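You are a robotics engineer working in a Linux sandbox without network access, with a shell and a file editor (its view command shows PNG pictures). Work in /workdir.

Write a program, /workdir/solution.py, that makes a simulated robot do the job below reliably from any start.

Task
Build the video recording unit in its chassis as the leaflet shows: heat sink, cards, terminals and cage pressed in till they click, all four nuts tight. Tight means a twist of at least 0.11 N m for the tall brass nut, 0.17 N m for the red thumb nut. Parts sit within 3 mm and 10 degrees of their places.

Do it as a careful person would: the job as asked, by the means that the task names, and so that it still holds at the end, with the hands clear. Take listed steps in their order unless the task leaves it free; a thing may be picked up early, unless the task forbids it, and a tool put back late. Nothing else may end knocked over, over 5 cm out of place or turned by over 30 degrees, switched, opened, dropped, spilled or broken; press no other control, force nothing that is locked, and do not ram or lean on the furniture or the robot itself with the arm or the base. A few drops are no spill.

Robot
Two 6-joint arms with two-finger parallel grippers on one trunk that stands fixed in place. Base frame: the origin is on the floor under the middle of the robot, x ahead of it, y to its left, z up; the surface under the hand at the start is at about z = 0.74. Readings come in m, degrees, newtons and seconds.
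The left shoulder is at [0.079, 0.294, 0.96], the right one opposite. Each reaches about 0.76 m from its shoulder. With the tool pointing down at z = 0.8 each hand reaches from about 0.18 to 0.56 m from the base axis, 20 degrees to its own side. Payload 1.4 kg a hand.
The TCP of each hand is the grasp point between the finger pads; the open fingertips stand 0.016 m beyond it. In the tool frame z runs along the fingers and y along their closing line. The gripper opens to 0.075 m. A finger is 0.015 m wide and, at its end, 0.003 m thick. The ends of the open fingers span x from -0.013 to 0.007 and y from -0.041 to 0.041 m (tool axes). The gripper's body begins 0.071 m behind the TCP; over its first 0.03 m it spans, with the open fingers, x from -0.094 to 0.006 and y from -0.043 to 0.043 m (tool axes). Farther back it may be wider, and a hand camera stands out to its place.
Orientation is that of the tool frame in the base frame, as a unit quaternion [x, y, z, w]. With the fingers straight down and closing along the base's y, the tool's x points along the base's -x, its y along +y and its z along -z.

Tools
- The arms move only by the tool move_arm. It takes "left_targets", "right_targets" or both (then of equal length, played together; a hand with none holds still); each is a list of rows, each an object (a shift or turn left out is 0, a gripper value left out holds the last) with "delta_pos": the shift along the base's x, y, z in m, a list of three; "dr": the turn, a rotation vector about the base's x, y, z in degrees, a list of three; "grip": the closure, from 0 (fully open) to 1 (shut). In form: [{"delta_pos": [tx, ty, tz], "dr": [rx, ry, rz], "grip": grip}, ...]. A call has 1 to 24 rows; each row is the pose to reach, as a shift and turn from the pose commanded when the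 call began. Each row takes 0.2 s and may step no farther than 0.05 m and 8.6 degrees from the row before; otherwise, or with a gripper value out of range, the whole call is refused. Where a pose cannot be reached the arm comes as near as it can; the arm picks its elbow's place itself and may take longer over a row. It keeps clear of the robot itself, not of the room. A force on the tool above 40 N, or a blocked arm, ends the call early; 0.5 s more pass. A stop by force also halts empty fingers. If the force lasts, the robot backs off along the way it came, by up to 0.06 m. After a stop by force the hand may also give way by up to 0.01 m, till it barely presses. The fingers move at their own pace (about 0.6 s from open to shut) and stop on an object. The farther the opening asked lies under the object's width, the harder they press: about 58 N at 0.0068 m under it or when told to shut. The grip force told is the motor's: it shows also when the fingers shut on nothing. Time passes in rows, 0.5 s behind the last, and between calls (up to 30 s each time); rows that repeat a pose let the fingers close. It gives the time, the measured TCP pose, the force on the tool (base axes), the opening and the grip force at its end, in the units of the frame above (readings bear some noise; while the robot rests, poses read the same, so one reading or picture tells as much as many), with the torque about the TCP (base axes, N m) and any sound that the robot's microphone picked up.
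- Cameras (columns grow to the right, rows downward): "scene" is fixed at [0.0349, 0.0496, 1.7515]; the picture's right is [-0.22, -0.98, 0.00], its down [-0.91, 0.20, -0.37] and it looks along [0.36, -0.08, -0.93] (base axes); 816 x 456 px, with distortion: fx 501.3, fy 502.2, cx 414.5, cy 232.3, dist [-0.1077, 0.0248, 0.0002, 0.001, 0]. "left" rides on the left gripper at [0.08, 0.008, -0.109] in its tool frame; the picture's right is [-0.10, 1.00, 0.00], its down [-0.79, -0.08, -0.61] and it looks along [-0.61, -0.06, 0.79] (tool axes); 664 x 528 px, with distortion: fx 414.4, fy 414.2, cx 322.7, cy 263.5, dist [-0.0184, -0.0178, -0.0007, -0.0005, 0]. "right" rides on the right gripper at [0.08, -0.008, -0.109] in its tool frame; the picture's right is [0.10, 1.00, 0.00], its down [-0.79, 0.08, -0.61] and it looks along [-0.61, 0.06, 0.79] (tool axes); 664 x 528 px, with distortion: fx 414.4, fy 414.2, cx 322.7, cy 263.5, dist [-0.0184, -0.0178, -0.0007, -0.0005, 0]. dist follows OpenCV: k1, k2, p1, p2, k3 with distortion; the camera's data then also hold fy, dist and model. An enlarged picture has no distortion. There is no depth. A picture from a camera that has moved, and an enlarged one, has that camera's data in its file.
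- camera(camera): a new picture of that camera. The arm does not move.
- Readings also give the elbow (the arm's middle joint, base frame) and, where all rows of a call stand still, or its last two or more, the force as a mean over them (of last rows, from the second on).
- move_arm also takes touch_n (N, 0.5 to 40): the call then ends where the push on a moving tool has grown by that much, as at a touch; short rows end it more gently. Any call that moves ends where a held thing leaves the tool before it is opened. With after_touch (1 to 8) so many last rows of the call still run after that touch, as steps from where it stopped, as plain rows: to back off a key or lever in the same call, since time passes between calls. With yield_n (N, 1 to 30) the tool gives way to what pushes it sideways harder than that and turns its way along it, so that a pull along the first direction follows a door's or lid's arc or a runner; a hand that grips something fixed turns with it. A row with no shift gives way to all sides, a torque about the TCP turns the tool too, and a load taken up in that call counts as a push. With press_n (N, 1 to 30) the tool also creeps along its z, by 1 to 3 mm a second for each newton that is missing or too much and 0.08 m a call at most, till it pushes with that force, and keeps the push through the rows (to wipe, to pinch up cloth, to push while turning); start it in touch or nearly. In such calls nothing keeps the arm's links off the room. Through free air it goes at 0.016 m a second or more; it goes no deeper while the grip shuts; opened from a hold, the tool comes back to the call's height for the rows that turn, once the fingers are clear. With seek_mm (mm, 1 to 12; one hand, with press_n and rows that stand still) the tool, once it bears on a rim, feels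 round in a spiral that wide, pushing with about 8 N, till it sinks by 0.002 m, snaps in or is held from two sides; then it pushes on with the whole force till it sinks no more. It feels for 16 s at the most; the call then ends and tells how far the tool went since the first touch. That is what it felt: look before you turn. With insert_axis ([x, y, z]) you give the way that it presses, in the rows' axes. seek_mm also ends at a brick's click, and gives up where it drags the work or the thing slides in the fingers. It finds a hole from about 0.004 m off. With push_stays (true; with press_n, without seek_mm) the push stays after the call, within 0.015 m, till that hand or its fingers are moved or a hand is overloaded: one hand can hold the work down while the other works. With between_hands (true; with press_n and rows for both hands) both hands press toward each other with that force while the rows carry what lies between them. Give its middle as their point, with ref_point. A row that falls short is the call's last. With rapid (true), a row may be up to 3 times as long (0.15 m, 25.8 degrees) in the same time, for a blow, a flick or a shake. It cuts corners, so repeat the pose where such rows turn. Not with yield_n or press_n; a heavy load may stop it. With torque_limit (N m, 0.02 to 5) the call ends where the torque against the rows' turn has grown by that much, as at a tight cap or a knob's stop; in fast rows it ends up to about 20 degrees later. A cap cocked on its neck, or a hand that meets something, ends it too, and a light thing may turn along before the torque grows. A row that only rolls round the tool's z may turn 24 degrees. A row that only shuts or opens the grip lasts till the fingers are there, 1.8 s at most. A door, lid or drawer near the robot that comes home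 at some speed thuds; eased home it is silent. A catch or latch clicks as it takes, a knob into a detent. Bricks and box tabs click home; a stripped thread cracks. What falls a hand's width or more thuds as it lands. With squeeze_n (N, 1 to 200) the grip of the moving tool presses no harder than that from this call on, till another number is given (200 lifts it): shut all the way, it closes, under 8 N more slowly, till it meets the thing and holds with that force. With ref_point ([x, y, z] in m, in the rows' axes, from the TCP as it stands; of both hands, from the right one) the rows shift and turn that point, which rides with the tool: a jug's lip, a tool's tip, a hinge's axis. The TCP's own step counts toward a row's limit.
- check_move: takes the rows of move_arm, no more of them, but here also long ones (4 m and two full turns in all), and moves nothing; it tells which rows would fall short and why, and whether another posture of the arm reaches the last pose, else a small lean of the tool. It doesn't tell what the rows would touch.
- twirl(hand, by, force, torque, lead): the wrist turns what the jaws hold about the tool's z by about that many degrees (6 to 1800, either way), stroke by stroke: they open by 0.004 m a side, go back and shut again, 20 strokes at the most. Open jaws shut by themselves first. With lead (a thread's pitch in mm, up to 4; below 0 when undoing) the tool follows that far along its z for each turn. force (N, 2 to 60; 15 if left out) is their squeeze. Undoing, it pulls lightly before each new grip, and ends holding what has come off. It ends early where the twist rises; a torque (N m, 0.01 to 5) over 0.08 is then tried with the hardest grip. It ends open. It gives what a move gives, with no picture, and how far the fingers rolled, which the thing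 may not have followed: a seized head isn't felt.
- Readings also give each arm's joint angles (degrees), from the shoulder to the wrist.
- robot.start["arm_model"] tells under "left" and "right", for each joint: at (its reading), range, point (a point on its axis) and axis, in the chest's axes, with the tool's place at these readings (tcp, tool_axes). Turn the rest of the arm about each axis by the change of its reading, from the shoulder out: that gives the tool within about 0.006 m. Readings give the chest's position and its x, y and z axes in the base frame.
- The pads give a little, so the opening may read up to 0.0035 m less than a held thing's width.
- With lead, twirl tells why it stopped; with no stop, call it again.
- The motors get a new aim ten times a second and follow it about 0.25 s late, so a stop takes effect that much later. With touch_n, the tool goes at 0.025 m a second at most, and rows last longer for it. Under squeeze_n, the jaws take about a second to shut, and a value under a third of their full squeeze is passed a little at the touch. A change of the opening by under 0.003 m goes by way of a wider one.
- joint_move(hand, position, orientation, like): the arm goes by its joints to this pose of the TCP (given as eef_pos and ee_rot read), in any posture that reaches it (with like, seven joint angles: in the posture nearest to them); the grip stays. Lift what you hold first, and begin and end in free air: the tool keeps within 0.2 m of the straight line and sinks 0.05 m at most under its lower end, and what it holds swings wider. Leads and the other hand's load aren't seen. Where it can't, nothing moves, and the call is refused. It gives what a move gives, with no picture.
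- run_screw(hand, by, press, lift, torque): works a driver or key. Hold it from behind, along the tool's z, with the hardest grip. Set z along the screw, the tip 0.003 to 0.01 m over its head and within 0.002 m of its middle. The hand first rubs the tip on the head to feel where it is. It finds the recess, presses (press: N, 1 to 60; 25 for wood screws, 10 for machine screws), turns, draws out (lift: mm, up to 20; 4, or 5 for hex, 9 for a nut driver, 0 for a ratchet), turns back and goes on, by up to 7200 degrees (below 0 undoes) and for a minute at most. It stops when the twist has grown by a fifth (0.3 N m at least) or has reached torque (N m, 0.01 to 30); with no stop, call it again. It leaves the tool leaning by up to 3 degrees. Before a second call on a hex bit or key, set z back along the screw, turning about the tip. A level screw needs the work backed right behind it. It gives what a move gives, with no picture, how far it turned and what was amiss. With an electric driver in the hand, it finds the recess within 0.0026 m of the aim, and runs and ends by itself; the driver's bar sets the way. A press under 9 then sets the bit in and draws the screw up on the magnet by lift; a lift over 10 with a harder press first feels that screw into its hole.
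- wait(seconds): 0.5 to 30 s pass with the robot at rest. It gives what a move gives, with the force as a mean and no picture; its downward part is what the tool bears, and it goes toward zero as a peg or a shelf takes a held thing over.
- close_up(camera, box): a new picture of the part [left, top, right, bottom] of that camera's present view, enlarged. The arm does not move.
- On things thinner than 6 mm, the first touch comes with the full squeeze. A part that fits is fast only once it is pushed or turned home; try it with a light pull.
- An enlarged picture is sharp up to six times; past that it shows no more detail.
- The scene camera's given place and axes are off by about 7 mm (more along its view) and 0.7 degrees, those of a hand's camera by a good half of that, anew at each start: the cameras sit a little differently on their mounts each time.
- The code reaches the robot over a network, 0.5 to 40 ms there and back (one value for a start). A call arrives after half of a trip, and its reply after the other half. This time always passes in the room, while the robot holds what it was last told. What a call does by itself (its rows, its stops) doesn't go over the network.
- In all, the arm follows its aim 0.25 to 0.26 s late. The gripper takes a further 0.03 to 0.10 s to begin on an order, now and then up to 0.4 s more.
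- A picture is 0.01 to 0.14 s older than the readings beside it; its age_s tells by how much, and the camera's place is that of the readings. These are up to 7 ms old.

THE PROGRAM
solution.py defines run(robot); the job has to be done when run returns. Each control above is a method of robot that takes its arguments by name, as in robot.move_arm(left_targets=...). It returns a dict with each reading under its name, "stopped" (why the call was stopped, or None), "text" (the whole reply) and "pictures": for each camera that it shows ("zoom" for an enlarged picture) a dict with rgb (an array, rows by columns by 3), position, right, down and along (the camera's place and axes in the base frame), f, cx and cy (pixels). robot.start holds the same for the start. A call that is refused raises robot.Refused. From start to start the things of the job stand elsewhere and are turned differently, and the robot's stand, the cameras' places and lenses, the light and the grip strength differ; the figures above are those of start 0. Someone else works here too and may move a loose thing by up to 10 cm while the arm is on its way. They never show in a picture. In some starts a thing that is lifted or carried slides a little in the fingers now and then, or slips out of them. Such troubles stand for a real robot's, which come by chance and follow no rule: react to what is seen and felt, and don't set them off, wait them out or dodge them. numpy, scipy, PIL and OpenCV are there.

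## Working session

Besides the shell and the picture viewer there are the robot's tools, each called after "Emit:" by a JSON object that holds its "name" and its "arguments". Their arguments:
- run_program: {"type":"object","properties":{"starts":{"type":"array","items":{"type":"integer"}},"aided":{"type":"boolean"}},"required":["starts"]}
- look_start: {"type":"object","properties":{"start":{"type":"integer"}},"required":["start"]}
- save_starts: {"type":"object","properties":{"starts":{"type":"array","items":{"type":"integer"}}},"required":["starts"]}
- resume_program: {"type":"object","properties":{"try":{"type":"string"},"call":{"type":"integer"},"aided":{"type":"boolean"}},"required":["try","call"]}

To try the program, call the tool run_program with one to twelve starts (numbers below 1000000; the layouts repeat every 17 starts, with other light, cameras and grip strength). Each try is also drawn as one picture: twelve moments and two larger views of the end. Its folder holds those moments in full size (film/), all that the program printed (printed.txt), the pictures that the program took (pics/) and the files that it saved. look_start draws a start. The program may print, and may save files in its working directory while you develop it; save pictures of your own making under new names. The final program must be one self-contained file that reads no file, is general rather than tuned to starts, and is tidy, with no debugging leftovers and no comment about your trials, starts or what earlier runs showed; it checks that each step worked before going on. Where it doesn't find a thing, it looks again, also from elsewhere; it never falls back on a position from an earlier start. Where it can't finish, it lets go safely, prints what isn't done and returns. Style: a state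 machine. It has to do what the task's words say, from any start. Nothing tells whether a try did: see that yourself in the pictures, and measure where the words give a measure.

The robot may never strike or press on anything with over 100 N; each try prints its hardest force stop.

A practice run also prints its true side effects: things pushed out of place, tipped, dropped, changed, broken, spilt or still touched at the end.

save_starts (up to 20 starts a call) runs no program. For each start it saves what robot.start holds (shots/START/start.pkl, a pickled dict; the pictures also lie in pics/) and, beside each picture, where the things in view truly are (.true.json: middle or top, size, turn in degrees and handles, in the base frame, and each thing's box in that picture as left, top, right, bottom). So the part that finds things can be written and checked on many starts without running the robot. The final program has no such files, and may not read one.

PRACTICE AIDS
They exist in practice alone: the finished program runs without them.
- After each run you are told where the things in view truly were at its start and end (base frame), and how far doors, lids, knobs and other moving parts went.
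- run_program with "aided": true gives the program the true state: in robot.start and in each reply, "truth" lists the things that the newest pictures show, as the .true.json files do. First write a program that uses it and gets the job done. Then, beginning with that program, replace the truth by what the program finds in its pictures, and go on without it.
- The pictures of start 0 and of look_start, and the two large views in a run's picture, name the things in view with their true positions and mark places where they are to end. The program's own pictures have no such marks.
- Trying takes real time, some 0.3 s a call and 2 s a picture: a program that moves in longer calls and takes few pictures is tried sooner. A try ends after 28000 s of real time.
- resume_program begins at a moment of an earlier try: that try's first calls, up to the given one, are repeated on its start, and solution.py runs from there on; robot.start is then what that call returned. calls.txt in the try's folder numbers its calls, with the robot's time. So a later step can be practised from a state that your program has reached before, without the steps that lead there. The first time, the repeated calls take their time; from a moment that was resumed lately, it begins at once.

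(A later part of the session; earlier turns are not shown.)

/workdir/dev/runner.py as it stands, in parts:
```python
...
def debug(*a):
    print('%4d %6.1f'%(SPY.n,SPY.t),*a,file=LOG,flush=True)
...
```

Emit:
{"name": "run_program", "arguments": {"starts": [6,12,10,11,4,8,15], "aided": true}}

```text
start 6: the program ran to its end; ended at 408 s after 359 calls; force stops 0; side effects: none; picture: runs/019_start6/film.png
truly, at the start (base frame, m): main board middle [0.542, 0.217, 0.765], turned -90.0 degrees; coin cell middle [0.339, 0.065, 0.76], turned -90.0 degrees; cooling fan middle [0.268, 0.188, 0.77], turned -16.0 degrees; dust filter middle [0.315, 0.005, 0.778], turned -90.0 degrees; video disk middle [0.35, -0.17, 0.785], turned -90.0 degrees; video disk middle [0.35, -0.235, 0.785], turned -90.0 degrees; recorder lid middle [0.518, -0.238, 0.791], turned -90.0 degrees; tall brass nut middle [0.299, 0.073, 0.761], turned -145.0 degrees; tall brass nut middle [0.376, 0.042, 0.761], turned -106.0 degrees; heat sink middle [0.352, 0.289, 0.756], turned 83.0 degrees; memory card middle [0.435, 0.155, 0.764], turned -90.0 degrees; power card middle [0.245, -0.049, 0.748], turned 5.0 degrees; alarm terminal middle [0.463, 0.214, 0.759], turned 105.0 degrees; alarm terminal middle [0.235, 0.165, 0.745], turned -95.0 degrees; disk cage middle [0.35, -0.085, 0.77], turned -90.0 degrees; red thumb nut middle [0.322, -0.363, 0.754], turned 146.0 degrees
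truly, at the end (base frame, m): main board middle [0.52, 0.023, 0.767], turned -90.0 degrees; coin cell middle [0.34, 0.065, 0.76], turned -90.0 degrees; cooling fan middle [0.268, 0.188, 0.77], turned -16.0 degrees; dust filter middle [0.315, 0.005, 0.778], turned -90.0 degrees; video disk middle [0.35, -0.17, 0.785], turned -90.0 degrees; video disk middle [0.35, -0.235, 0.785], turned -90.0 degrees; recorder lid middle [0.518, -0.238, 0.791], turned -90.0 degrees; tall brass nut middle [0.54, -0.017, 0.776], turned 92.0 degrees; tall brass nut middle [0.485, 0.062, 0.776], turned -18.0 degrees; memory card middle [0.435, 0.155, 0.764], turned -90.0 degrees; power card middle [0.245, -0.049, 0.748], turned 5.0 degrees; alarm terminal middle [0.235, 0.165, 0.745], turned -95.0 degrees; disk cage middle [0.35, -0.085, 0.77], turned -90.0 degrees; red thumb nut middle [0.322, -0.363, 0.754], turned 146.0 degrees; red thumb nut middle [0.259, -0.208, 0.757], turned 179.0 degrees; recorder chassis middle [0.51, -0.012, 0.797], turned -90.0 degrees
calls 359 t 408.1 pics 133

start 12: the program ran to its end; ended at 359 s after 295 calls; force stops 0; side effects: nvr lid nut is still touched; picture: runs/019_start12/film.png
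truly, at the start (base frame, m): main board middle [0.534, 0.183, 0.765], turned -76.0 degrees; coin cell middle [0.34, 0.065, 0.76], turned -90.0 degrees; cooling fan middle [0.325, 0.309, 0.745], turned 31.0 degrees; dust filter middle [0.315, 0.005, 0.778], turned -90.0 degrees; video disk middle [0.35, -0.17, 0.785], turned -90.0 degrees; video disk middle [0.35, -0.235, 0.785], turned -90.0 degrees; recorder lid middle [0.518, -0.238, 0.791], turned -90.0 degrees; tall brass nut middle [0.258, 0.043, 0.761], turned 94.0 degrees; tall brass nut middle [0.391, 0.178, 0.761], turned -155.0 degrees; heat sink middle [0.414, 0.245, 0.759], turned -113.0 degrees; memory card middle [0.435, 0.155, 0.764], turned -90.0 degrees; power card middle [0.359, -0.014, 0.766], turned -23.0 degrees; alarm terminal middle [0.291, 0.321, 0.749], turned -90.0 degrees; alarm terminal middle [0.269, -0.094, 0.759], turned -160.0 degrees; disk cage middle [0.35, -0.085, 0.77], turned -90.0 degrees; red thumb nut middle [0.247, -0.176, 0.749], turned 45.0 degrees
truly, at the end (base frame, m): main board middle [0.534, 0.183, 0.765], turned -76.0 degrees; cooling fan middle [0.325, 0.309, 0.745], turned 31.0 degrees; dust filter middle [0.315, 0.005, 0.778], turned -90.0 degrees; video disk middle [0.51, -0.057, 0.794], turned -90.0 degrees; video disk middle [0.509, -0.089, 0.794], turned -90.0 degrees; recorder lid middle [0.5, -0.221, 0.791], turned -89.0 degrees; tall brass nut middle [0.258, 0.043, 0.761], turned 94.0 degrees; tall brass nut middle [0.391, 0.178, 0.761], turned -155.0 degrees; heat sink middle [0.414, 0.245, 0.759], turned -113.0 degrees; memory card middle [0.435, 0.155, 0.764], turned -90.0 degrees; power card middle [0.368, -0.022, 0.762], turned 90.0 degrees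; alarm terminal middle [0.291, 0.321, 0.749], turned -90.0 degrees; alarm terminal middle [0.269, -0.094, 0.759], turned -160.0 degrees; disk cage middle [0.51, -0.073, 0.776], turned -90.0 degrees; red thumb nut middle [0.562, -0.039, 0.85], turned -46.0 degrees; red thumb nut middle [0.271, -0.271, 0.757], turned 76.0 degrees
Traceback (most recent call last):
  File "/workdir/dev/runner.py", line 55, in run
    t0=time.process_time();st=job.state;job.step();n+=1
                                        ~~~~~~~~^^
  File "/workdir/src/p_job.py", line 53, in step
    self.state = getattr(self, self.state.value)()
                 ~~~~~~~~~~~~~~~~~~~~~~~~~~~~~~~^^
  File "<string>", line 28, in <lambda>
  File "<string>", line 14, in tighten
ValueError: min() iterable argument is empty

calls 295 t 358.6 pics 141

start 10: the program ran to its end; ended at 262 s after 214 calls; force stops 0; side effects: none; picture: runs/019_start10/film.png
truly, at the start (base frame, m): main board middle [0.542, 0.267, 0.765], turned -90.0 degrees; coin cell middle [0.339, 0.115, 0.76], turned -90.0 degrees; cooling fan middle [0.413, 0.254, 0.77], turned -170.0 degrees; dust filter middle [0.315, 0.055, 0.778], turned -90.0 degrees; video disk middle [0.35, -0.12, 0.785], turned -90.0 degrees; video disk middle [0.35, -0.185, 0.785], turned -90.0 degrees; recorder lid middle [0.518, -0.188, 0.791], turned -90.0 degrees; tall brass nut middle [0.34, 0.354, 0.751], turned -68.0 degrees; tall brass nut middle [0.265, 0.267, 0.761], turned 151.0 degrees; heat sink middle [0.287, 0.197, 0.759], turned 58.0 degrees; memory card middle [0.435, 0.205, 0.764], turned -90.0 degrees; power card middle [0.391, 0.11, 0.755], turned 40.0 degrees; alarm terminal middle [0.429, 0.358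, 0.745], turned -178.0 degrees; alarm terminal middle [0.303, 0.106, 0.759], turned 155.0 degrees; disk cage middle [0.306, -0.022, 0.77], turned 81.0 degrees; red thumb nut middle [0.272, -0.215, 0.757], turned -12.0 degrees
truly, at the end (base frame, m): main board middle [0.521, 0.072, 0.767], turned -90.0 degrees; coin cell middle [0.339, 0.115, 0.76], turned -90.0 degrees; cooling fan middle [0.462, 0.077, 0.776], turned -90.0 degrees; dust filter middle [0.452, 0.077, 0.784], turned -91.0 degrees; video disk middle [0.35, -0.12, 0.785], turned -90.0 degrees; video disk middle [0.35, -0.185, 0.785], turned -90.0 degrees; recorder lid middle [0.518, -0.188, 0.791], turned -90.0 degrees; tall brass nut middle [0.265, 0.267, 0.761], turned 151.0 degrees; heat sink middle [0.287, 0.197, 0.759], turned 58.0 degrees; memory card middle [0.482, 0.064, 0.775], turned -90.0 degrees; power card middle [0.53, 0.115, 0.778], turned -90.0 degrees; alarm terminal middle [0.556, 0.095, 0.771], turned 90.0 degrees; disk cage middle [0.306, -0.022, 0.77], turned 81.0 degrees; red thumb nut middle [0.272, -0.215, 0.757], turned -12.0 degrees; red thumb nut middle [0.24, -0.268, 0.747], turned 139.0 degrees; recorder chassis middle [0.51, 0.037, 0.797], turned -90.0 degrees
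calls 214 t 261.7 pics 96

start 11: the program ran to its end; ended at 199 s after 144 calls; force stops 0; side effects: nvr lid is still touched; picture: runs/019_start11/film.png
truly, at the start (base frame, m): main board middle [0.525, 0.268, 0.764], turned -146.0 degrees; coin cell middle [0.339, 0.165, 0.76], turned -90.0 degrees; cooling fan middle [0.233, -0.156, 0.765], turned 160.0 degrees; dust filter middle [0.315, 0.105, 0.778], turned -90.0 degrees; video disk middle [0.35, -0.07, 0.785], turned -90.0 degrees; video disk middle [0.35, -0.135, 0.785], turned -90.0 degrees; recorder lid middle [0.518, -0.138, 0.791], turned -90.0 degrees; tall brass nut middle [0.41, 0.414, 0.751], turned -120.0 degrees; tall brass nut middle [0.427, -0.05, 0.761], turned -2.0 degrees; heat sink middle [0.302, 0.218, 0.759], turned -175.0 degrees; memory card middle [0.435, 0.255, 0.764], turned -90.0 degrees; power card middle [0.408, 0.29, 0.755], turned 177.0 degrees; alarm terminal middle [0.434, 0.403, 0.745], turned 0.0 degrees; alarm terminal middle [0.242, 0.164, 0.745], turned 177.0 degrees; disk cage middle [0.35, 0.015, 0.77], turned -90.0 degrees; red thumb nut middle [0.352, -0.168, 0.757], turned -90.0 degrees
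truly, at the end (base frame, m): main board middle [0.525, 0.267, 0.764], turned -146.0 degrees; coin cell middle [0.339, 0.165, 0.76], turned -90.0 degrees; cooling fan middle [0.233, -0.156, 0.764], turned 160.0 degrees; dust filter middle [0.315, 0.105, 0.778], turned -90.0 degrees; video disk middle [0.35, -0.07, 0.785], turned -90.0 degrees; video disk middle [0.35, -0.135, 0.785], turned -90.0 degrees; recorder lid middle [0.507, 0.086, 0.826], turned -90.0 degrees; tall brass nut middle [0.41, 0.414, 0.751], turned -120.0 degrees; tall brass nut middle [0.427, -0.05, 0.761], turned -2.0 degrees; heat sink middle [0.302, 0.218, 0.759], turned -175.0 degrees; memory card middle [0.435, 0.255, 0.764], turned -90.0 degrees; power card middle [0.408, 0.29, 0.755], turned 178.0 degrees; alarm terminal middle [0.434, 0.403, 0.745], turned 0.0 degrees; alarm terminal middle [0.242, 0.164, 0.745], turned 177.0 degrees; disk cage middle [0.51, 0.027, 0.776], turned -90.0 degrees; red thumb nut middle [0.288, -0.217, 0.757], turned -135.0 degrees
calls 144 t 199.4 pics 76

start 4: the program ran to its end; ended at 202 s after 142 calls; force stops 0; side effects: nvr board nut is still touched; picture: runs/019_start4/film.png
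truly, at the start (base frame, m): main board middle [0.563, 0.079, 0.765], turned -180.0 degrees; coin cell middle [0.389, -0.035, 0.76], turned -90.0 degrees; cooling fan middle [0.455, 0.144, 0.77], turned -2.0 degrees; dust filter middle [0.365, -0.095, 0.778], turned -90.0 degrees; video disk middle [0.4, -0.27, 0.785], turned -90.0 degrees; video disk middle [0.4, -0.335, 0.785], turned -90.0 degrees; recorder lid middle [0.568, -0.338, 0.791], turned -90.0 degrees; tall brass nut middle [0.309, -0.111, 0.761], turned 106.0 degrees; tall brass nut middle [0.366, -0.234, 0.761], turned 95.0 degrees; heat sink middle [0.443, 0.247, 0.749], turned 45.0 degrees; memory card middle [0.485, 0.055, 0.764], turned -90.0 degrees; power card middle [0.291, -0.065, 0.756], turned -18.0 degrees; alarm terminal middle [0.345, 0.199, 0.749], turned -7.0 degrees; alarm terminal middle [0.324, 0.021, 0.759], turned 45.0 degrees; disk cage middle [0.4, -0.185, 0.77], turned -90.0 degrees; red thumb nut middle [0.325, -0.394, 0.757], turned 66.0 degrees
truly, at the end (base frame, m): main board middle [0.57, -0.078, 0.767], turned -91.0 degrees; coin cell middle [0.389, -0.035, 0.76], turned -90.0 degrees; dust filter middle [0.365, -0.095, 0.778], turned -90.0 degrees; video disk middle [0.4, -0.27, 0.785], turned -90.0 degrees; video disk middle [0.4, -0.335, 0.785], turned -90.0 degrees; recorder lid middle [0.568, -0.338, 0.791], turned -90.0 degrees; tall brass nut middle [0.592, -0.119, 0.785], turned 156.0 degrees; tall brass nut middle [0.366, -0.234, 0.761], turned 95.0 degrees; memory card middle [0.485, 0.055, 0.764], turned -90.0 degrees; power card middle [0.291, -0.065, 0.756], turned -18.0 degrees; alarm terminal middle [0.345, 0.199, 0.749], turned -7.0 degrees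; disk cage middle [0.4, -0.185, 0.77], turned -90.0 degrees; red thumb nut middle [0.325, -0.394, 0.757], turned 66.0 degrees; red thumb nut middle [0.415, -0.449, 0.75], turned -159.0 degrees; recorder chassis middle [0.56, -0.113, 0.797], turned -90.0 degrees; recorder kit board middle [0.48, -0.13, 0.752], turned -90.0 degrees
Traceback (most recent call last):
  File "/workdir/dev/runner.py", line 55, in run
    t0=time.process_time();st=job.state;job.step();n+=1
                                        ~~~~~~~~^^
  File "/workdir/src/p_job.py", line 53, in step
    self.state = getattr(self, self.state.value)()
                 ~~~~~~~~~~~~~~~~~~~~~~~~~~~~~~~^^
  File "<string>", line 28, in <lambda>
  File "<string>", line 14, in tighten
ValueError: min() iterable argument is empty

calls 142 t 201.5 pics 72

start 8: the program ran to its end; ended at 254 s after 191 calls; force stops 0; side effects: none; picture: runs/019_start8/film.png
truly, at the start (base frame, m): main board middle [0.592, 0.167, 0.765], turned -90.0 degrees; coin cell middle [0.389, 0.015, 0.76], turned -90.0 degrees; cooling fan middle [0.397, 0.274, 0.76], turned 54.0 degrees; dust filter middle [0.365, -0.045, 0.778], turned -90.0 degrees; video disk middle [0.4, -0.22, 0.785], turned -90.0 degrees; video disk middle [0.4, -0.285, 0.785], turned -90.0 degrees; recorder lid middle [0.568, -0.288, 0.791], turned -90.0 degrees; tall brass nut middle [0.374, 0.092, 0.761], turned -154.0 degrees; tall brass nut middle [0.447, 0.132, 0.761], turned -70.0 degrees; heat sink middle [0.465, 0.275, 0.749], turned 62.0 degrees; memory card middle [0.485, 0.105, 0.764], turned -90.0 degrees; power card middle [0.312, 0.134, 0.755], turned -59.0 degrees; alarm terminal middle [0.52, 0.083,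 0.759], turned 162.0 degrees; alarm terminal middle [0.369, 0.132, 0.759], turned 168.0 degrees; disk cage middle [0.312, -0.075, 0.77], turned 5.0 degrees; red thumb nut middle [0.391, -0.339, 0.757], turned 19.0 degrees
truly, at the end (base frame, m): main board middle [0.57, -0.028, 0.767], turned -90.0 degrees; coin cell middle [0.39, 0.015, 0.76], turned -90.0 degrees; dust filter middle [0.365, -0.045, 0.778], turned -90.0 degrees; video disk middle [0.56, -0.107, 0.794], turned -90.0 degrees; video disk middle [0.4, -0.285, 0.785], turned -90.0 degrees; recorder lid middle [0.568, -0.288, 0.791], turned -90.0 degrees; tall brass nut middle [0.447, 0.132, 0.761], turned -70.0 degrees; heat sink middle [0.566, -0.024, 0.772], turned 90.0 degrees; memory card middle [0.485, 0.105, 0.764], turned -90.0 degrees; power card middle [0.58, 0.014, 0.778], turned -89.0 degrees; alarm terminal middle [0.52, 0.083, 0.759], turned 162.0 degrees; disk cage middle [0.56, -0.123, 0.776], turned -90.0 degrees; red thumb nut middle [0.391, -0.339, 0.757], turned 19.0 degrees; red thumb nut middle [0.419, -0.141, 0.757], turned -9.0 degrees; recorder chassis middle [0.56, -0.063, 0.797], turned -90.0 degrees; recorder kit board middle [0.48, -0.08, 0.752], turned -90.0 degrees
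calls 191 t 253.8 pics 85

start 15: the program ran to its end; ended at 292 s after 197 calls; force stops 0; side effects: none; picture: runs/019_start15/film.png
truly, at the start (base frame, m): main board middle [0.579, 0.114, 0.765], turned 167.0 degrees; coin cell middle [0.39, -0.035, 0.76], turned -90.0 degrees; cooling fan middle [0.465, -0.059, 0.77], turned -128.0 degrees; dust filter middle [0.365, -0.095, 0.778], turned -90.0 degrees; video disk middle [0.4, -0.27, 0.785], turned -90.0 degrees; video disk middle [0.4, -0.335, 0.785], turned -90.0 degrees; recorder lid middle [0.568, -0.338, 0.791], turned -90.0 degrees; tall brass nut middle [0.493, 0.004, 0.761], turned -84.0 degrees; tall brass nut middle [0.441, 0.09, 0.761], turned 30.0 degrees; heat sink middle [0.348, 0.053, 0.759], turned 107.0 degrees; memory card middle [0.485, 0.055, 0.764], turned -90.0 degrees; power card middle [0.423, 0.173, 0.755], turned -95.0 degrees; alarm terminal middle [0.292, 0.014, 0.749], turned 52.0 degrees; alarm terminal middle [0.288, 0.084, 0.749], turned -21.0 degrees; disk cage middle [0.4, -0.185, 0.77], turned -90.0 degrees; red thumb nut middle [0.348, -0.426, 0.757], turned 129.0 degrees
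truly, at the end (base frame, m): main board middle [0.579, 0.114, 0.765], turned 167.0 degrees; coin cell middle [0.389, -0.035, 0.76], turned -90.0 degrees; cooling fan middle [0.465, -0.059, 0.77], turned -128.0 degrees; dust filter middle [0.365, -0.095, 0.778], turned -90.0 degrees; video disk middle [0.4, -0.27, 0.785], turned -90.0 degrees; recorder lid middle [0.561, -0.112, 0.811], turned -90.0 degrees; tall brass nut middle [0.493, 0.004, 0.761], turned -84.0 degrees; tall brass nut middle [0.441, 0.09, 0.761], turned 30.0 degrees; heat sink middle [0.348, 0.053, 0.759], turned 107.0 degrees; memory card middle [0.485, 0.055, 0.764], turned -90.0 degrees; power card middle [0.423, 0.173, 0.755], turned -95.0 degrees; alarm terminal middle [0.292, 0.014, 0.749], turned 52.0 degrees; alarm terminal middle [0.288, 0.084, 0.749], turned -21.0 degrees; disk cage middle [0.4, -0.185, 0.77], turned -90.0 degrees; red thumb nut middle [0.348, -0.426, 0.757], turned 129.0 degrees; red thumb nut middle [0.613, -0.137, 0.845], turned 179.0 degrees
calls 197 t 292.2 pics 80
```

```bash
cd /workdir; cat > dev/log.sh <<'E'
#!/bin/bash
# log.sh RUN [from] [to] [extra grep -v pattern]
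grep -v -e lead -e register -e settle -e search -e sighting -e "  direct" -e slow -e "down: miss" -e "${4:-@@@}" /workdir/runs/$1/debug.txt | awk -v a=${2:-0} -v b=${3:-99999} '$1>=a && $1<=b' | sed -e 's/  */ /g' -e 's/\[ /[/g' -e 's/ \]/]/g' | cut -c1-${W:-230}
E
chmod +x dev/log.sh; dev/log.sh 019_start6 110 270 held
```

```text
 114 165.3 stroke 1 off [1. 2. -1.1 0.3 0.4 0.2] F [-1.9 0.9 1.7] M [-0.05 0. 0.07] w 15.6 sq 12.9 
 116 165.3 nut at [0.7 -0.9 3.4] tilt 0.6 {'centre': [0.54, -0.017, 0.777], 'yaw': -105.0, 'tilt': 0, 'foot_top_z': [0.766, 0.788]}
 121 171.7 stroke 2 off [0.4 1.7 -1.5 -0.1 0.1 -0.1] F [-3.1 1.6 4.3] M [-0.01 0.04 0.03] w 14.9 sq 12.9 
 123 171.7 nut at [0.5 -0.6 3.5] tilt 0.6 {'centre': [0.54, -0.017, 0.777], 'yaw': -118.0, 'tilt': 0, 'foot_top_z': [0.766, 0.788]}
 128 178.3 stroke 3 off [0.6 1.8 -1.4 0.4 0.1 0.5] F [-1.9 1.1 2.7] M [-0.03 -0.03 0.04] w 15.5 sq 11.4 
 130 178.3 nut at [0.6 -0.7 3.4] tilt 0.5 {'centre': [0.54, -0.017, 0.777], 'yaw': -129.0, 'tilt': 0, 'foot_top_z': [0.766, 0.788]}
 135 184.8 stroke 4 off [0.5 1.5 -1.7 -0.1 0.2 0.2] F [-2.7 1.7 2.] M [-0.04 -0.07 0.04] w 15.5 sq 12.4 
 137 184.8 nut at [0.6 -0.7 3.4] tilt 0.5 {'centre': [0.54, -0.017, 0.777], 'yaw': -141.0, 'tilt': 0, 'foot_top_z': [0.766, 0.788]}
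 142 192.4 stroke 5 off [1.1 2.3 -1. 0.2 0.3 0.2] F [-1.3 1.1 1.7] M [-0.1 -0.03 0.05] w 15.1 sq 15.3 
 144 192.4 nut at [0.6 -0.7 3.4] tilt 0.8 {'centre': [0.54, -0.017, 0.777], 'yaw': -152.0, 'tilt': 0, 'foot_top_z': [0.766, 0.788]}
 149 198.7 stroke 6 off [0.4 1.5 -1.5 0.2 0.3 0.2] F [-6.9 3.9 2.7] M [-0.04 -0.08 0.06] w 15.9 sq 12.0 
 151 198.7 nut at [0.6 -0.7 3.4] tilt 0.5 {'centre': [0.54, -0.017, 0.777], 'yaw': -164.0, 'tilt': 0, 'foot_top_z': [0.766, 0.788]}
 156 204.9 stroke 7 off [0.2 1.3 -1.8 0.2 0.3 0.3] F [-5.4 3.6 3.7] M [-0.05 -0.02 0.03] w 15.2 sq 12.9 
 158 204.9 nut at [0.6 -0.7 3.3] tilt 0.5 {'centre': [0.54, -0.017, 0.777], 'yaw': -176.0, 'tilt': 0, 'foot_top_z': [0.766, 0.788]}
 163 211.4 stroke 8 off [0.7 1.3 -1.1 0. 0.1 0.] F [0.8 -0.9 2.2] M [-0.04 -0.01 0.02] w 15.3 sq 11.8 
 165 211.4 nut at [0.7 -0.8 3.2] tilt 0.6 {'centre': [0.54, -0.017, 0.777], 'yaw': 174.0, 'tilt': 0, 'foot_top_z': [0.766, 0.788]}
 170 217.6 stroke 9 off [0.3 1.5 -1.5 0.3 -0. 0.1] F [-1.6 0.3 2.1] M [-0.03 0. 0.01] w 15.4 sq 11.0 
 172 217.6 nut at [0.5 -0.7 3.4] tilt 0.4 {'centre': [0.54, -0.017, 0.777], 'yaw': 162.0, 'tilt': 0, 'foot_top_z': [0.766, 0.788]}
 177 223.7 stroke 10 off [-0.2 1.1 -1.4 0.3 0.4 0.1] F [-1.8 0.7 1.4] M [-0.09 -0.04 0.05] w 14.9 sq 14.2 
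 179 223.7 nut at [0.7 -0.8 3.1] tilt 0.4 {'centre': [0.54, -0.017, 0.777], 'yaw': 150.0, 'tilt': 0, 'foot_top_z': [0.765, 0.788]}
 184 230.0 stroke 11 off [0.4 1.4 -1.2 0.1 0.1 -0.2] F [-1.5 1.5 1.9] M [-0.03 -0.02 0.01] w 15.6 sq 12.0 
 186 230.0 nut at [0.7 -0.7 3.2] tilt 0.6 {'centre': [0.54, -0.017, 0.776], 'yaw': 138.0, 'tilt': 0, 'foot_top_z': [0.765, 0.787]}
 191 236.3 stroke 12 off [0.5 1.5 -0.9 0.1 0.1 0.2] F [-1.1 0.7 1.1] M [0. 0.05 0.03] w 15.5 sq 12.7 
 193 236.3 nut at [0.5 -0.6 3.3] tilt 0.5 {'centre': [0.54, -0.017, 0.776], 'yaw': 126.0, 'tilt': 0, 'foot_top_z': [0.765, 0.787]}
 198 242.5 stroke 13 off [-0.2 1. -1.3 0.2 0.5 0.2] F [-2.6 1.4 2.4] M [-0.03 -0.03 -0.03] w 15.2 sq 10.7 
 200 242.5 nut at [0.7 -0.8 3.1] tilt 0.5 {'centre': [0.54, -0.017, 0.776], 'yaw': 116.0, 'tilt': 0, 'foot_top_z': [0.765, 0.787]}
 205 248.8 stroke 14 off [0.2 1.7 -1.5 0.5 0. 0.1] F [-3. 0.1 0.6] M [-0.07 -0.03 0.] w 15.5 sq 11.0 
 207 248.8 nut at [0.5 -0.7 3.2] tilt 0.5 {'centre': [0.54, -0.017, 0.776], 'yaw': 104.0, 'tilt': 0, 'foot_top_z': [0.765, 0.787]}
 212 255.0 stroke 15 off [0.6 1.5 -1.2 0.4 0.3 -0.] F [-0.6 -0.5 3.8] M [-0.01 -0.04 0.03] w 15.3 sq 13.3 
 214 255.0 nut at [0.7 -0.9 3.] tilt 0.5 {'centre': [0.54, -0.017, 0.776], 'yaw': 92.0, 'tilt': 0, 'foot_top_z': [0.765, 0.787]}
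 224 263.9 seated 0.84 n240 off [0.4 -0.5 3.1 -0.1 0.2 -0.]
 224 263.9 == brass nut [-24. 75. 10.6]
 224 263.9 plan 1.3 left w16 lean 0>0 onto seat [-134. 56. 11.] > [-24. 75. 11.]
 227 270.8 seen 0.79 c0.82 s1.00 moved [0.5 0.3]
 229 275.4 at grip: miss [-0.9 -0.1 -0.] 0.3 force [0.8 0.2 1.1]
 230 277.2 closed: width 15.2 of 16.0 squeeze 30.7 miss [-0.2 0.3 1.1]
 235 283.5 lowered [-1.4 -1. 4.3]
 236 284.2 push 3: off [-1.9 -1.3 4.2] turn [-0.1 0.2 -0.] F [-2.8 1.8 4.2] w 15.2 
 238 284.2 seen at [-2.2 -1.5 11.2 0.2 0.1 -0.]
 239 288.3 wiggle: off [-0.7 -1.5 -6.4] turn [0.1 0.3 -0.3]
 241 288.3 seen at [-0.2 -0.1 4.1 0.8 0.4 -0.]
 241 288.3 ranges [[-24, -52], [16, -4], [84, 60], [156, 116]] {'centre': [0.486, 0.063, 0.777], 'yaw': -115.0, 'tilt': 0, 'foot_top_z': [0.766, 0.788]}
 242 289.8 stroke 0 off [0.1 -0.8 0.2 -0.2 -0.1 -0.2] F [4.2 -3.2 2.1] M [0.08 0.03 0.06] w 15.2 sq 30.7 
 244 289.8 nut at [-0.2 -0.2 4.] tilt 0.6 {'centre': [0.486, 0.063, 0.777], 'yaw': -119.0, 'tilt': 0, 'foot_top_z': [0.766, 0.788]}
 249 297.4 stroke 1 off [-1.7 -1.1 -0.4 -0.4 0.2 -0.1] F [-8.2 4.7 -0.6] M [-0.04 -0.03 0.03] w 15.2 sq 12.4 
 251 297.4 nut at [-0.2 -0.4 3.7] tilt 1.0 {'centre': [0.486, 0.063, 0.777], 'yaw': -139.0, 'tilt': 0, 'foot_top_z': [0.766, 0.788]}
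 256 304.2 stroke 2 off [-1. -1.7 -0.4 -0.6 0.4 -0.1] F [3.7 -2.6 -0.6] M [0.03 -0.03 -0.03] w 15.0 sq 9.7 
 258 304.2 nut at [-0.2 -0.8 3.3] tilt 0.8 {'centre': [0.486, 0.063, 0.777], 'yaw': -150.0, 'tilt': 0, 'foot_top_z': [0.766, 0.788]}
 263 311.5 stroke 3 off [-1.2 -1.2 -0.2 -0.4 0.3 0.] F [3.8 -1.2 2.8] M [0.02 0.06 0.01] w 15.6 sq 10.6 
 265 311.5 nut at [-0.3 -0.7 3.4] tilt 0.9 {'centre': [0.486, 0.063, 0.777], 'yaw': -170.0, 'tilt': 0, 'foot_top_z': [0.766, 0.788]}
 270 318.6 stroke 4 off [-1.8 -1.7 -0.1 -0.8 0.1 0.1] F [8.3 -4.2 0.6] M [0.06 0. -0.02] w 15.2 sq 9.5 
```

```bash
cd /workdir && dev/log.sh 019_start6 90 113 held; dev/log.sh 019_start6 270 400 held | grep -e "nut at" | cut -c1-200 | sed -n '1p;5p;9p;$p'; echo 4; dev/log.sh 019_start4 100 400 ; echo 12; dev/log.sh 019_start12 60 400 "at grip"
```

```text
 92 140.7 seen 0.86 c0.88 s1.00 moved [1.5 0.3]
 94 145.9 at grip: miss [-0.3 0.1 0.3] 0.2 force [-0.6 0.7 0.5]
 95 147.2 closed: width 15.0 of 16.0 squeeze 30.3 miss [-0.3 -0.5 0.4]
 103 155.5 lowered [0.5 -0.3 -0.3]
 104 156.2 push 3: off [0.1 -1. -3.4] turn [0.3 -0.1 0.1] F [4.2 -2.2 0.5] w 15.0 
 106 156.2 seen at [0.9 -1.1 3.3 -0.1 0.1 0.]
 106 156.2 ranges [[8, -4]] {'centre': [0.54, -0.017, 0.777], 'yaw': -90.0, 'tilt': 0, 'foot_top_z': [0.766, 0.788]}
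 107 157.8 stroke 0 off [0.8 -0.9 -0.7 -0.1 0.1 0.] F [-3.4 2.9 2.6] M [-0.05 -0.05 0.01] w 15.0 sq 30.2 
 109 157.8 nut at [0.8 -1.2 3.2] tilt 0.2 {'centre': [0.54, -0.017, 0.777], 'yaw': -94.0, 'tilt': 0, 'foot_top_z': [0.766, 0.788]}
 272 318.6 nut at [-0.4 -0.9 3.] tilt 0.9 {'centre': [0.485, 0.063, 0.777], 'yaw': 180.0, 'tilt': 0, 'foot_top_z': [0.766, 0.788]}
 300 347.0 nut at [-0.3 -0.8 3.] tilt 0.9 {'centre': [0.485, 0.062, 0.776], 'yaw': 112.0, 'tilt': 0, 'foot_top_z': [0.765, 0.787]}
 328 376.6 nut at [-0.3 -0.8 3.] tilt 0.9 {'centre': [0.485, 0.062, 0.776], 'yaw': 39.0, 'tilt': 0, 'foot_top_z': [0.765, 0.787]}
 349 397.6 nut at [-0.3 -1.1 2.3] tilt 1.0 {'centre': [0.485, 0.062, 0.776], 'yaw': -18.0, 'tilt': 0, 'foot_top_z': [0.765, 0.787]}
4
 100 152.2 held 0.52 n1024 moved [-0.1 -0. 0.2 0.1 0.1 0.1]
 100 152.2 seen at [-0.2 -0. 0.8 0.1 -0.2 -0.4]
 106 157.2 seated 0.59 n1153 off [0.1 -0.2 0.7 0.2 -0.2 -0.4]
 106 157.2 == brass nut [30. -5. 10.6]
 106 157.2 plan 2.7 right w16 lean 27>27 onto seat [-252. 1. 11.] > [30. -5. 11.]
 110 169.8 seen 0.88 c0.70 s1.00 moved [2.3 5.4]
 110 169.8 plan 1.8 right w16 lean 25>30 onto seat [-251. 3. 12.] > [30. -5. 11.]
 113 174.5 seen 0.89 c0.79 s1.00 moved [1.1 0.7]
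 115 178.0 at grip: miss [-0.2 0.8 0.] 0.3 force [0.2 0.6 0.1]
 116 179.2 closed: width 14.9 of 16.0 squeeze 27.4 miss [-0.1 0.9 0.9]
 120 184.3 held 0.88 n101 moved [0. 0.1 0.5 -1. -1.4 -0.6]
 124 186.8 held 0.89 n101 moved [-0.1 -0.1 0.2 -0.4 -0.3 -0.3]
 125 189.1 lowered [0.6 -0.3 4.]
 126 189.8 push 3: off [0.2 0.3 3.4] turn [0.1 -0.3 0.] F [6.1 3.8 2.] w 14.8 
 128 189.8 held 0.88 n102 moved [-0.1 -0. 0.2 -0.4 -0.2 -0.4]
 128 189.8 seen at [0.5 -0.8 10.6 -0.3 0.2 0.]
 129 194.1 wiggle: off [1.7 0.7 -0.1] turn [0.5 -0.4 0.1]
 131 194.1 held 0.89 n102 moved [-0.1 -0. 0.1 -0.3 0.1 -0.3]
 131 194.1 seen at [1.8 1.5 10.5 0.3 -0.2 0.]
 131 194.1 TROUBLE in lower: the brass nut does not go in
 135 197.3 held 0.89 n102 moved [-0. -0. 0.1 -0.2 -0.2 -0.2]
 138 198.8 held 0.90 n101 moved [-0.1 -0. 0.1 -0.1 -0. -0.2]
 139 200.8 lowered [0.9 0.5 3.5]
 140 201.5 push 3: off [-0.4 1.7 2.2] turn [0.3 0.1 0.] F [2.9 1.6 2.6] w 14.8 
 142 201.5 held 0.90 n101 moved [0. 0. 0. 0.1 -0.1 -0.]
 142 201.5 seen at [0.4 0.5 10.1 0.3 0. -0.]
 142 201.5 ranges [] {'centre': [0.592, -0.119, 0.785], 'yaw': 156.0, 'tilt': 9, 'foot_top_z': [0.772, 0.797]}
 142 201.5 Traceback (most recent call last):
 142 201.5 end tighten pics 72 cpu 56
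12
 60 89.8 closed: width 3.2 of 3.8 squeeze 33.5 miss [-0.4 -0.1 -0.4]
 64 94.5 held 0.73 n953 moved [0.4 0. -0.1 0.2 -0. 0.2]
 68 99.3 held 0.66 n953 moved [0.1 0. -0.2 -0. 0. -0.1]
 69 102.7 lowered [-0.2 -1.3 1.2]
 70 103.5 push 3: off [-0.3 -1.5 1.2] turn [0. -0.1 -0.3] F [6.9 4.6 4.] w 3.2 
 72 103.5 held 0.67 n953 moved [0. -0. -0.1 0. 0.1 0.]
 72 103.5 seen at [0.3 -0.5 1.7 -0. -0.1 -0.3]
 73 105.0 push 6: off [0.5 -0.1 0.5] turn [0.1 -0.3 -0.3] F [7.1 3.5 7.2] w 3.2 snap
 79 109.5 seated 0.65 n1316 off [0.3 -0.3 0.5 -0.2 -0. -0.3]
 79 109.5 == disk [0. -44. 7.3]
 79 109.5 plan 0.7 right w15 lean 15>15 onto seat [-160. -157. 35.] > [0. -44. 7.]
 82 113.1 seen 0.81 c0.87 s0.95 moved [1.3 0.5]
 86 120.0 closed: width 14.9 of 15.0 squeeze 31.5 miss [-0.1 0.2 0.2]
 90 124.9 held 0.81 n202 moved [0.4 -0.1 1. -0.3 0.1 0.3]
 94 129.6 held 0.72 n202 moved [0.1 -0.1 -0.2 -0. 0. 0.1]
 95 133.4 lowered [-0.4 0.2 3.4]
 96 134.2 push 3: off [-1.3 0.5 -0.4] turn [-0.1 0.5 0.2] F [-6.8 -3.5 -0.9] w 14.9 
 98 134.2 held 0.70 n208 moved [-0.3 0.1 0.6 0.1 -0.3 0.1]
 98 134.2 seen at [1.3 -0.3 -0.1 -0.2 0.2 -0.1]
 104 139.6 seated 0.77 n232 off [2.6 0.5 -0.8 0.2 -0.6 -0.3]
 104 139.6 == disk [0. -76. 7.3]
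 104 139.6 plan 0.7 right w15 lean 12>12 onto seat [-160. -222. 35.] > [0. -76. 7.]
 107 142.7 seen 0.81 c0.86 s0.95 moved [0.9 0.2]
 111 149.5 closed: width 14.9 of 15.0 squeeze 28.3 miss [0.4 -0.3 -1.]
 115 153.9 held 0.74 n260 moved [0. -0. 1. 0.5 0. -0.1]
 118 156.4 held 0.77 n260 moved [-0.7 0.2 1.4 -0.2 -0.7 0.2]
 119 160.1 lowered [3. -0.8 13.3]
 120 160.8 push 3: off [4.6 -0.7 11.5] turn [0.2 -1.2 0.] F [0.1 0.1 5.1] w 14.9 
 122 160.8 held 0.67 n270 moved [-0.5 -0.4 -2.1 0.1 7.1 0.1]
 122 160.8 seen at [-3.7 -0.9 14. 0.2 5.7 -0.1]
 123 165.2 wiggle: off [2.2 -0.9 -1.6] turn [0.3 -0.3 -0.3]
 125 165.2 held 0.63 n274 moved [-1.3 -0.1 -0.3 -0.1 8.3 0.3]
 125 165.2 seen at [-7.5 -0.5 12.8 0.5 8. -0.3]
 125 165.2 TROUBLE in lower: the disk does not go in
 129 169.1 held 0.77 n277 moved [-0.7 0.2 0.4 -0.2 0.5 -0.]
 133 172.7 held 0.69 n237 moved [-0.1 -0.2 0.3 0. 0. 0.1]
 137 175.4 held 0.78 n278 moved [-0. 0.1 -0. -0.1 -0.1 -0.1]
 138 179.1 lowered [0.3 -0.2 0.]
 139 179.9 push 3: off [-0.4 -0.1 -0.4] turn [-0.1 0.1 -0.] F [1.1 -0.1 1.2] w 14.9 
 141 179.9 held 0.54 n272 moved [1.1 0.1 -0.6 1.8 -0.3 -0.7]
 141 179.9 seen at [-0.6 -2.7 0.4 -2. -0.3 -0.3]
 148 186.1 seated 0.80 n223 off [1.5 -0.2 -0.9 -0.2 -0.7 0.]
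 148 186.1 == lid [0. 0. 17.]
 148 186.1 plan 1.8 right w26 lean 29>30 onto seat [8. -225. 41.] > [0. 0. 17.]
 151 190.9 seen 0.67 c0.81 s0.43 moved [3.7 1.1]
 151 190.9 plan 1.8 right w26 lean 30>30 onto seat [11. -227. 42.] > [0. 0. 17.]
 154 194.4 seen 0.64 c0.80 s0.43 moved [3. 5.]
 154 194.4 plan 1.6 right w26 lean 26>30 onto seat [12. -229. 43.] > [0. 0. 17.]
 157 196.9 seen 0.61 c0.73 s0.49 moved [5.9 3.3]
 157 196.9 plan 1.6 right w26 lean 24>30 onto seat [15. -228. 48.] > [0. 0. 17.]
 160 199.1 seen 0.59 c0.75 s0.43 moved [6.8 0.8]
 160 199.1 plan 2.2 right w26 lean 21>27 onto seat [17. -233. 51.] > [0. 0. 17.]
 163 201.3 seen 0.63 c0.72 s0.51 moved [2.6 1.9]
 169 210.0 closed: width 1.0 of 26.0 squeeze 0.1 miss [-0.1 0.3 -0.4]
 169 210.0 TROUBLE in grip: the fingers did not close on the lid
 172 213.5 plan 2.6 right w26 lean 23>30 onto seat [16. -233. 54.] > [0. 0. 17.]
 175 214.5 seen 0.47 c0.79 s0.55 moved [19. 9.2]
 178 218.0 plan 1.9 right w26 lean 30>30 onto seat [8. -225. 41.] > [0. 0. 17.]
 181 221.6 seen 0.70 c0.85 s0.44 moved [6.3 0.4]
 181 221.6 plan 1.9 right w26 lean 30>30 onto seat [8. -231. 41.] > [0. 0. 17.]
 184 223.7 seen 0.71 c0.84 s0.49 moved [3.5 0.3]
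 184 223.7 plan 1.8 right w26 lean 30>30 onto seat [8. -228. 41.] > [0. 0. 17.]
 186 223.7 seen 0.71 c0.84 s0.49 moved [1.2 0.2]
 190 229.8 closed: width 27.9 of 26.0 squeeze 26.6 miss [0.1 0.8 -0.3]
 195 236.7 held 0.45 n809 moved [-0.1 -0.3 -1.4 -0.5 1.3 -0.1]
 199 240.8 held 0.44 n808 moved [0.3 -0.1 -0.5 -0.3 0.1 0.2]
 200 244.0 lowered [-1. 1. 17.2]
 201 244.7 push 3: off [-1.1 0.9 16.1] turn [0.4 0.1 -0.4] F [-9. -3.7 4.] w 28.0 
 203 244.7 held 0.48 n805 moved [0. 0.2 0.4 2.5 2.3 -0.9]
 203 244.7 seen at [3.1 -1.8 16. -1.8 -2.5 -1.1]
 204 249.2 wiggle: off [8. 8.1 -0.7] turn [1. -1.7 0.7]
 206 249.2 held 0.37 n808 moved [-0.5 -0.2 -0.8 -0.5 0.7 0.3]
 206 249.2 seen at [6.8 7.2 16.2 0.3 -1. 1.1]
 206 249.2 TROUBLE in lower: the lid does not go in
 211 254.4 held 0.45 n783 moved [0.4 0.1 0.3 0.3 2.4 -0.5]
 214 257.7 held 0.50 n741 moved [-0.2 0.1 0.1 0.6 1.3 -0.6]
 215 260.7 lowered [7.9 3.4 17.6]
 216 261.5 push 3: off [7.4 3.7 17.3] turn [1.2 -2.1 0.3] F [3.4 0.5 3.3] w 28.0 
 218 261.5 held 0.51 n706 moved [0. -0. -0.3 0.1 1.7 -0.3]
 218 261.5 seen at [7.8 1. 17.3 -0.5 -2.4 0.5]
 219 265.7 wiggle: off [1.6 -5.8 -2.4] turn [-1.2 -0.4 -0.6]
 221 265.7 held 0.50 n679 moved [0.1 -0. -0.2 -0. 0.9 0.1]
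 221 265.7 seen at [1.4 -7.3 14.8 -2.1 -0.2 -0.7]
 221 265.7 TROUBLE in lower: the lid does not go in
 226 270.8 held 0.53 n679 moved [0.3 0. -0.2 -0.1 0.1 -0.1]
 229 274.3 held 0.51 n680 moved [-0.2 -0. -0. 0.1 -0.1 0.1]
 230 277.3 lowered [8.5 4.9 17.7]
 231 278.1 push 3: off [9. 4. 17.4] turn [1.1 -2.3 0.2] F [3.2 0.9 3.9] w 28.0 
 233 278.1 held 0.49 n637 moved [-0.1 -0. 0.1 0.1 0.8 -0.]
 233 278.1 seen at [9.1 2.9 17.3 0.3 -2.4 0.2]
 234 282.4 wiggle: off [0.7 -5.4 -2.8] turn [-1.3 -0.2 -0.7]
 236 282.4 held 0.45 n592 moved [-0. 0.1 0.1 -0.2 0.9 -0.]
 236 282.4 seen at [0.5 -6.6 14.4 -2.2 -0.1 -0.6]
 236 282.4 TROUBLE in lower: the lid does not go in
 237 284.2 plan 9.1 right w26 lean 42>42 onto ground [9. -228. 41.] > [-6. -217. 0.]
 240 287.9 held 0.46 n586 moved [-0.4 -0.1 0.1 0. -0. -0.1]
 244 290.9 held 0.48 n596 moved [0.1 0. 0.1 0. -0.1 0.2]
 245 293.4 lowered [-1.1 2.9 3.3]
 250 300.5 plan 1.9 right w26 lean 30>30 onto seat [-6. -217. 42.] > [0. 0. 17.]
 253 301.9 seen 0.62 c0.82 s0.47 moved [3.8 2.3]
 253 301.9 plan 1.8 right w26 lean 30>30 onto seat [-7. -214. 42.] > [0. 0. 17.]
 256 304.1 seen 0.58 c0.76 s0.47 moved [4.9 6.1]
 256 304.1 plan 2.5 right w26 lean 27>30 onto seat [-7. -209. 43.] > [0. 0. 17.]
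 259 306.4 seen 0.58 c0.75 s0.43 moved [10.2 3.8]
 259 306.4 plan 2.7 right w26 lean 24>30 onto seat [-3. -215. 51.] > [0. 0. 17.]
 262 308.6 seen 0.59 c0.80 s0.64 moved [26.5 175.1]
 262 308.6 no plan
 262 308.6 GIVE UP lid
 262 308.6 == red nut [53. -24.5 84.]
 262 308.6 plan 3.1 left w24 lean 11>33 onto seat [-263. -163. 0.] > [53. -24. 84.]
 267 322.8 seen 0.79 c0.86 s1.00 moved [2.1 3.6]
 268 324.4 !! move_arm left hand out of reach, approached as far as the arm can: row 3 (row 3: the arm would meet the robot's body; short by 0.006 m and 1.0 degrees)
 268 324.4 TROUBLE in grip: the arm was stopped
 270 326.9 plan 3.5 right w24 lean 14>36 onto seat [-263. -165. 1.] > [53. -24. 84.]
 275 338.2 seen 0.82 c0.91 s1.00 moved [3.2 2.]
 275 338.2 plan 3.6 right w24 lean 13>36 onto seat [-263. -163. -1.] > [53. -24. 84.]
 278 340.1 seen 0.83 c0.90 s1.00 moved [0.6 3.2]
 284 347.7 closed: width 22.6 of 24.0 squeeze 26.5 miss [1.4 -0.1 -0.5]
 288 354.0 held 0.83 n142 moved [-1.2 -0. -0.2 -0.5 2.7 -0.1]
 291 355.6 held 0.81 n153 moved [-0.2 -0.1 -0.1 -0.9 1.5 -0.5]
 292 357.8 lowered [-6.5 -1.5 -10.4]
 293 358.6 push 3: off [5.5 -2.8 2.6] turn [-0.3 -2.7 -0.3] F [4.4 3. -0.1] w 22.6 
 295 358.6 held 0.85 n154 moved [-0.1 -0.1 0. -0.4 0.6 0.]
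 295 358.6 seen at [0.7 -1.9 7.4 0.1 -2.7 -0.]
 295 358.6 ranges [] {'centre': [0.562, -0.039, 0.85], 'yaw': -46.0, 'tilt': 4, 'foot_top_z': [0.842, 0.858]}
 295 358.6 Traceback (most recent call last):
 295 358.6 end tighten pics 141 cpu 83
```

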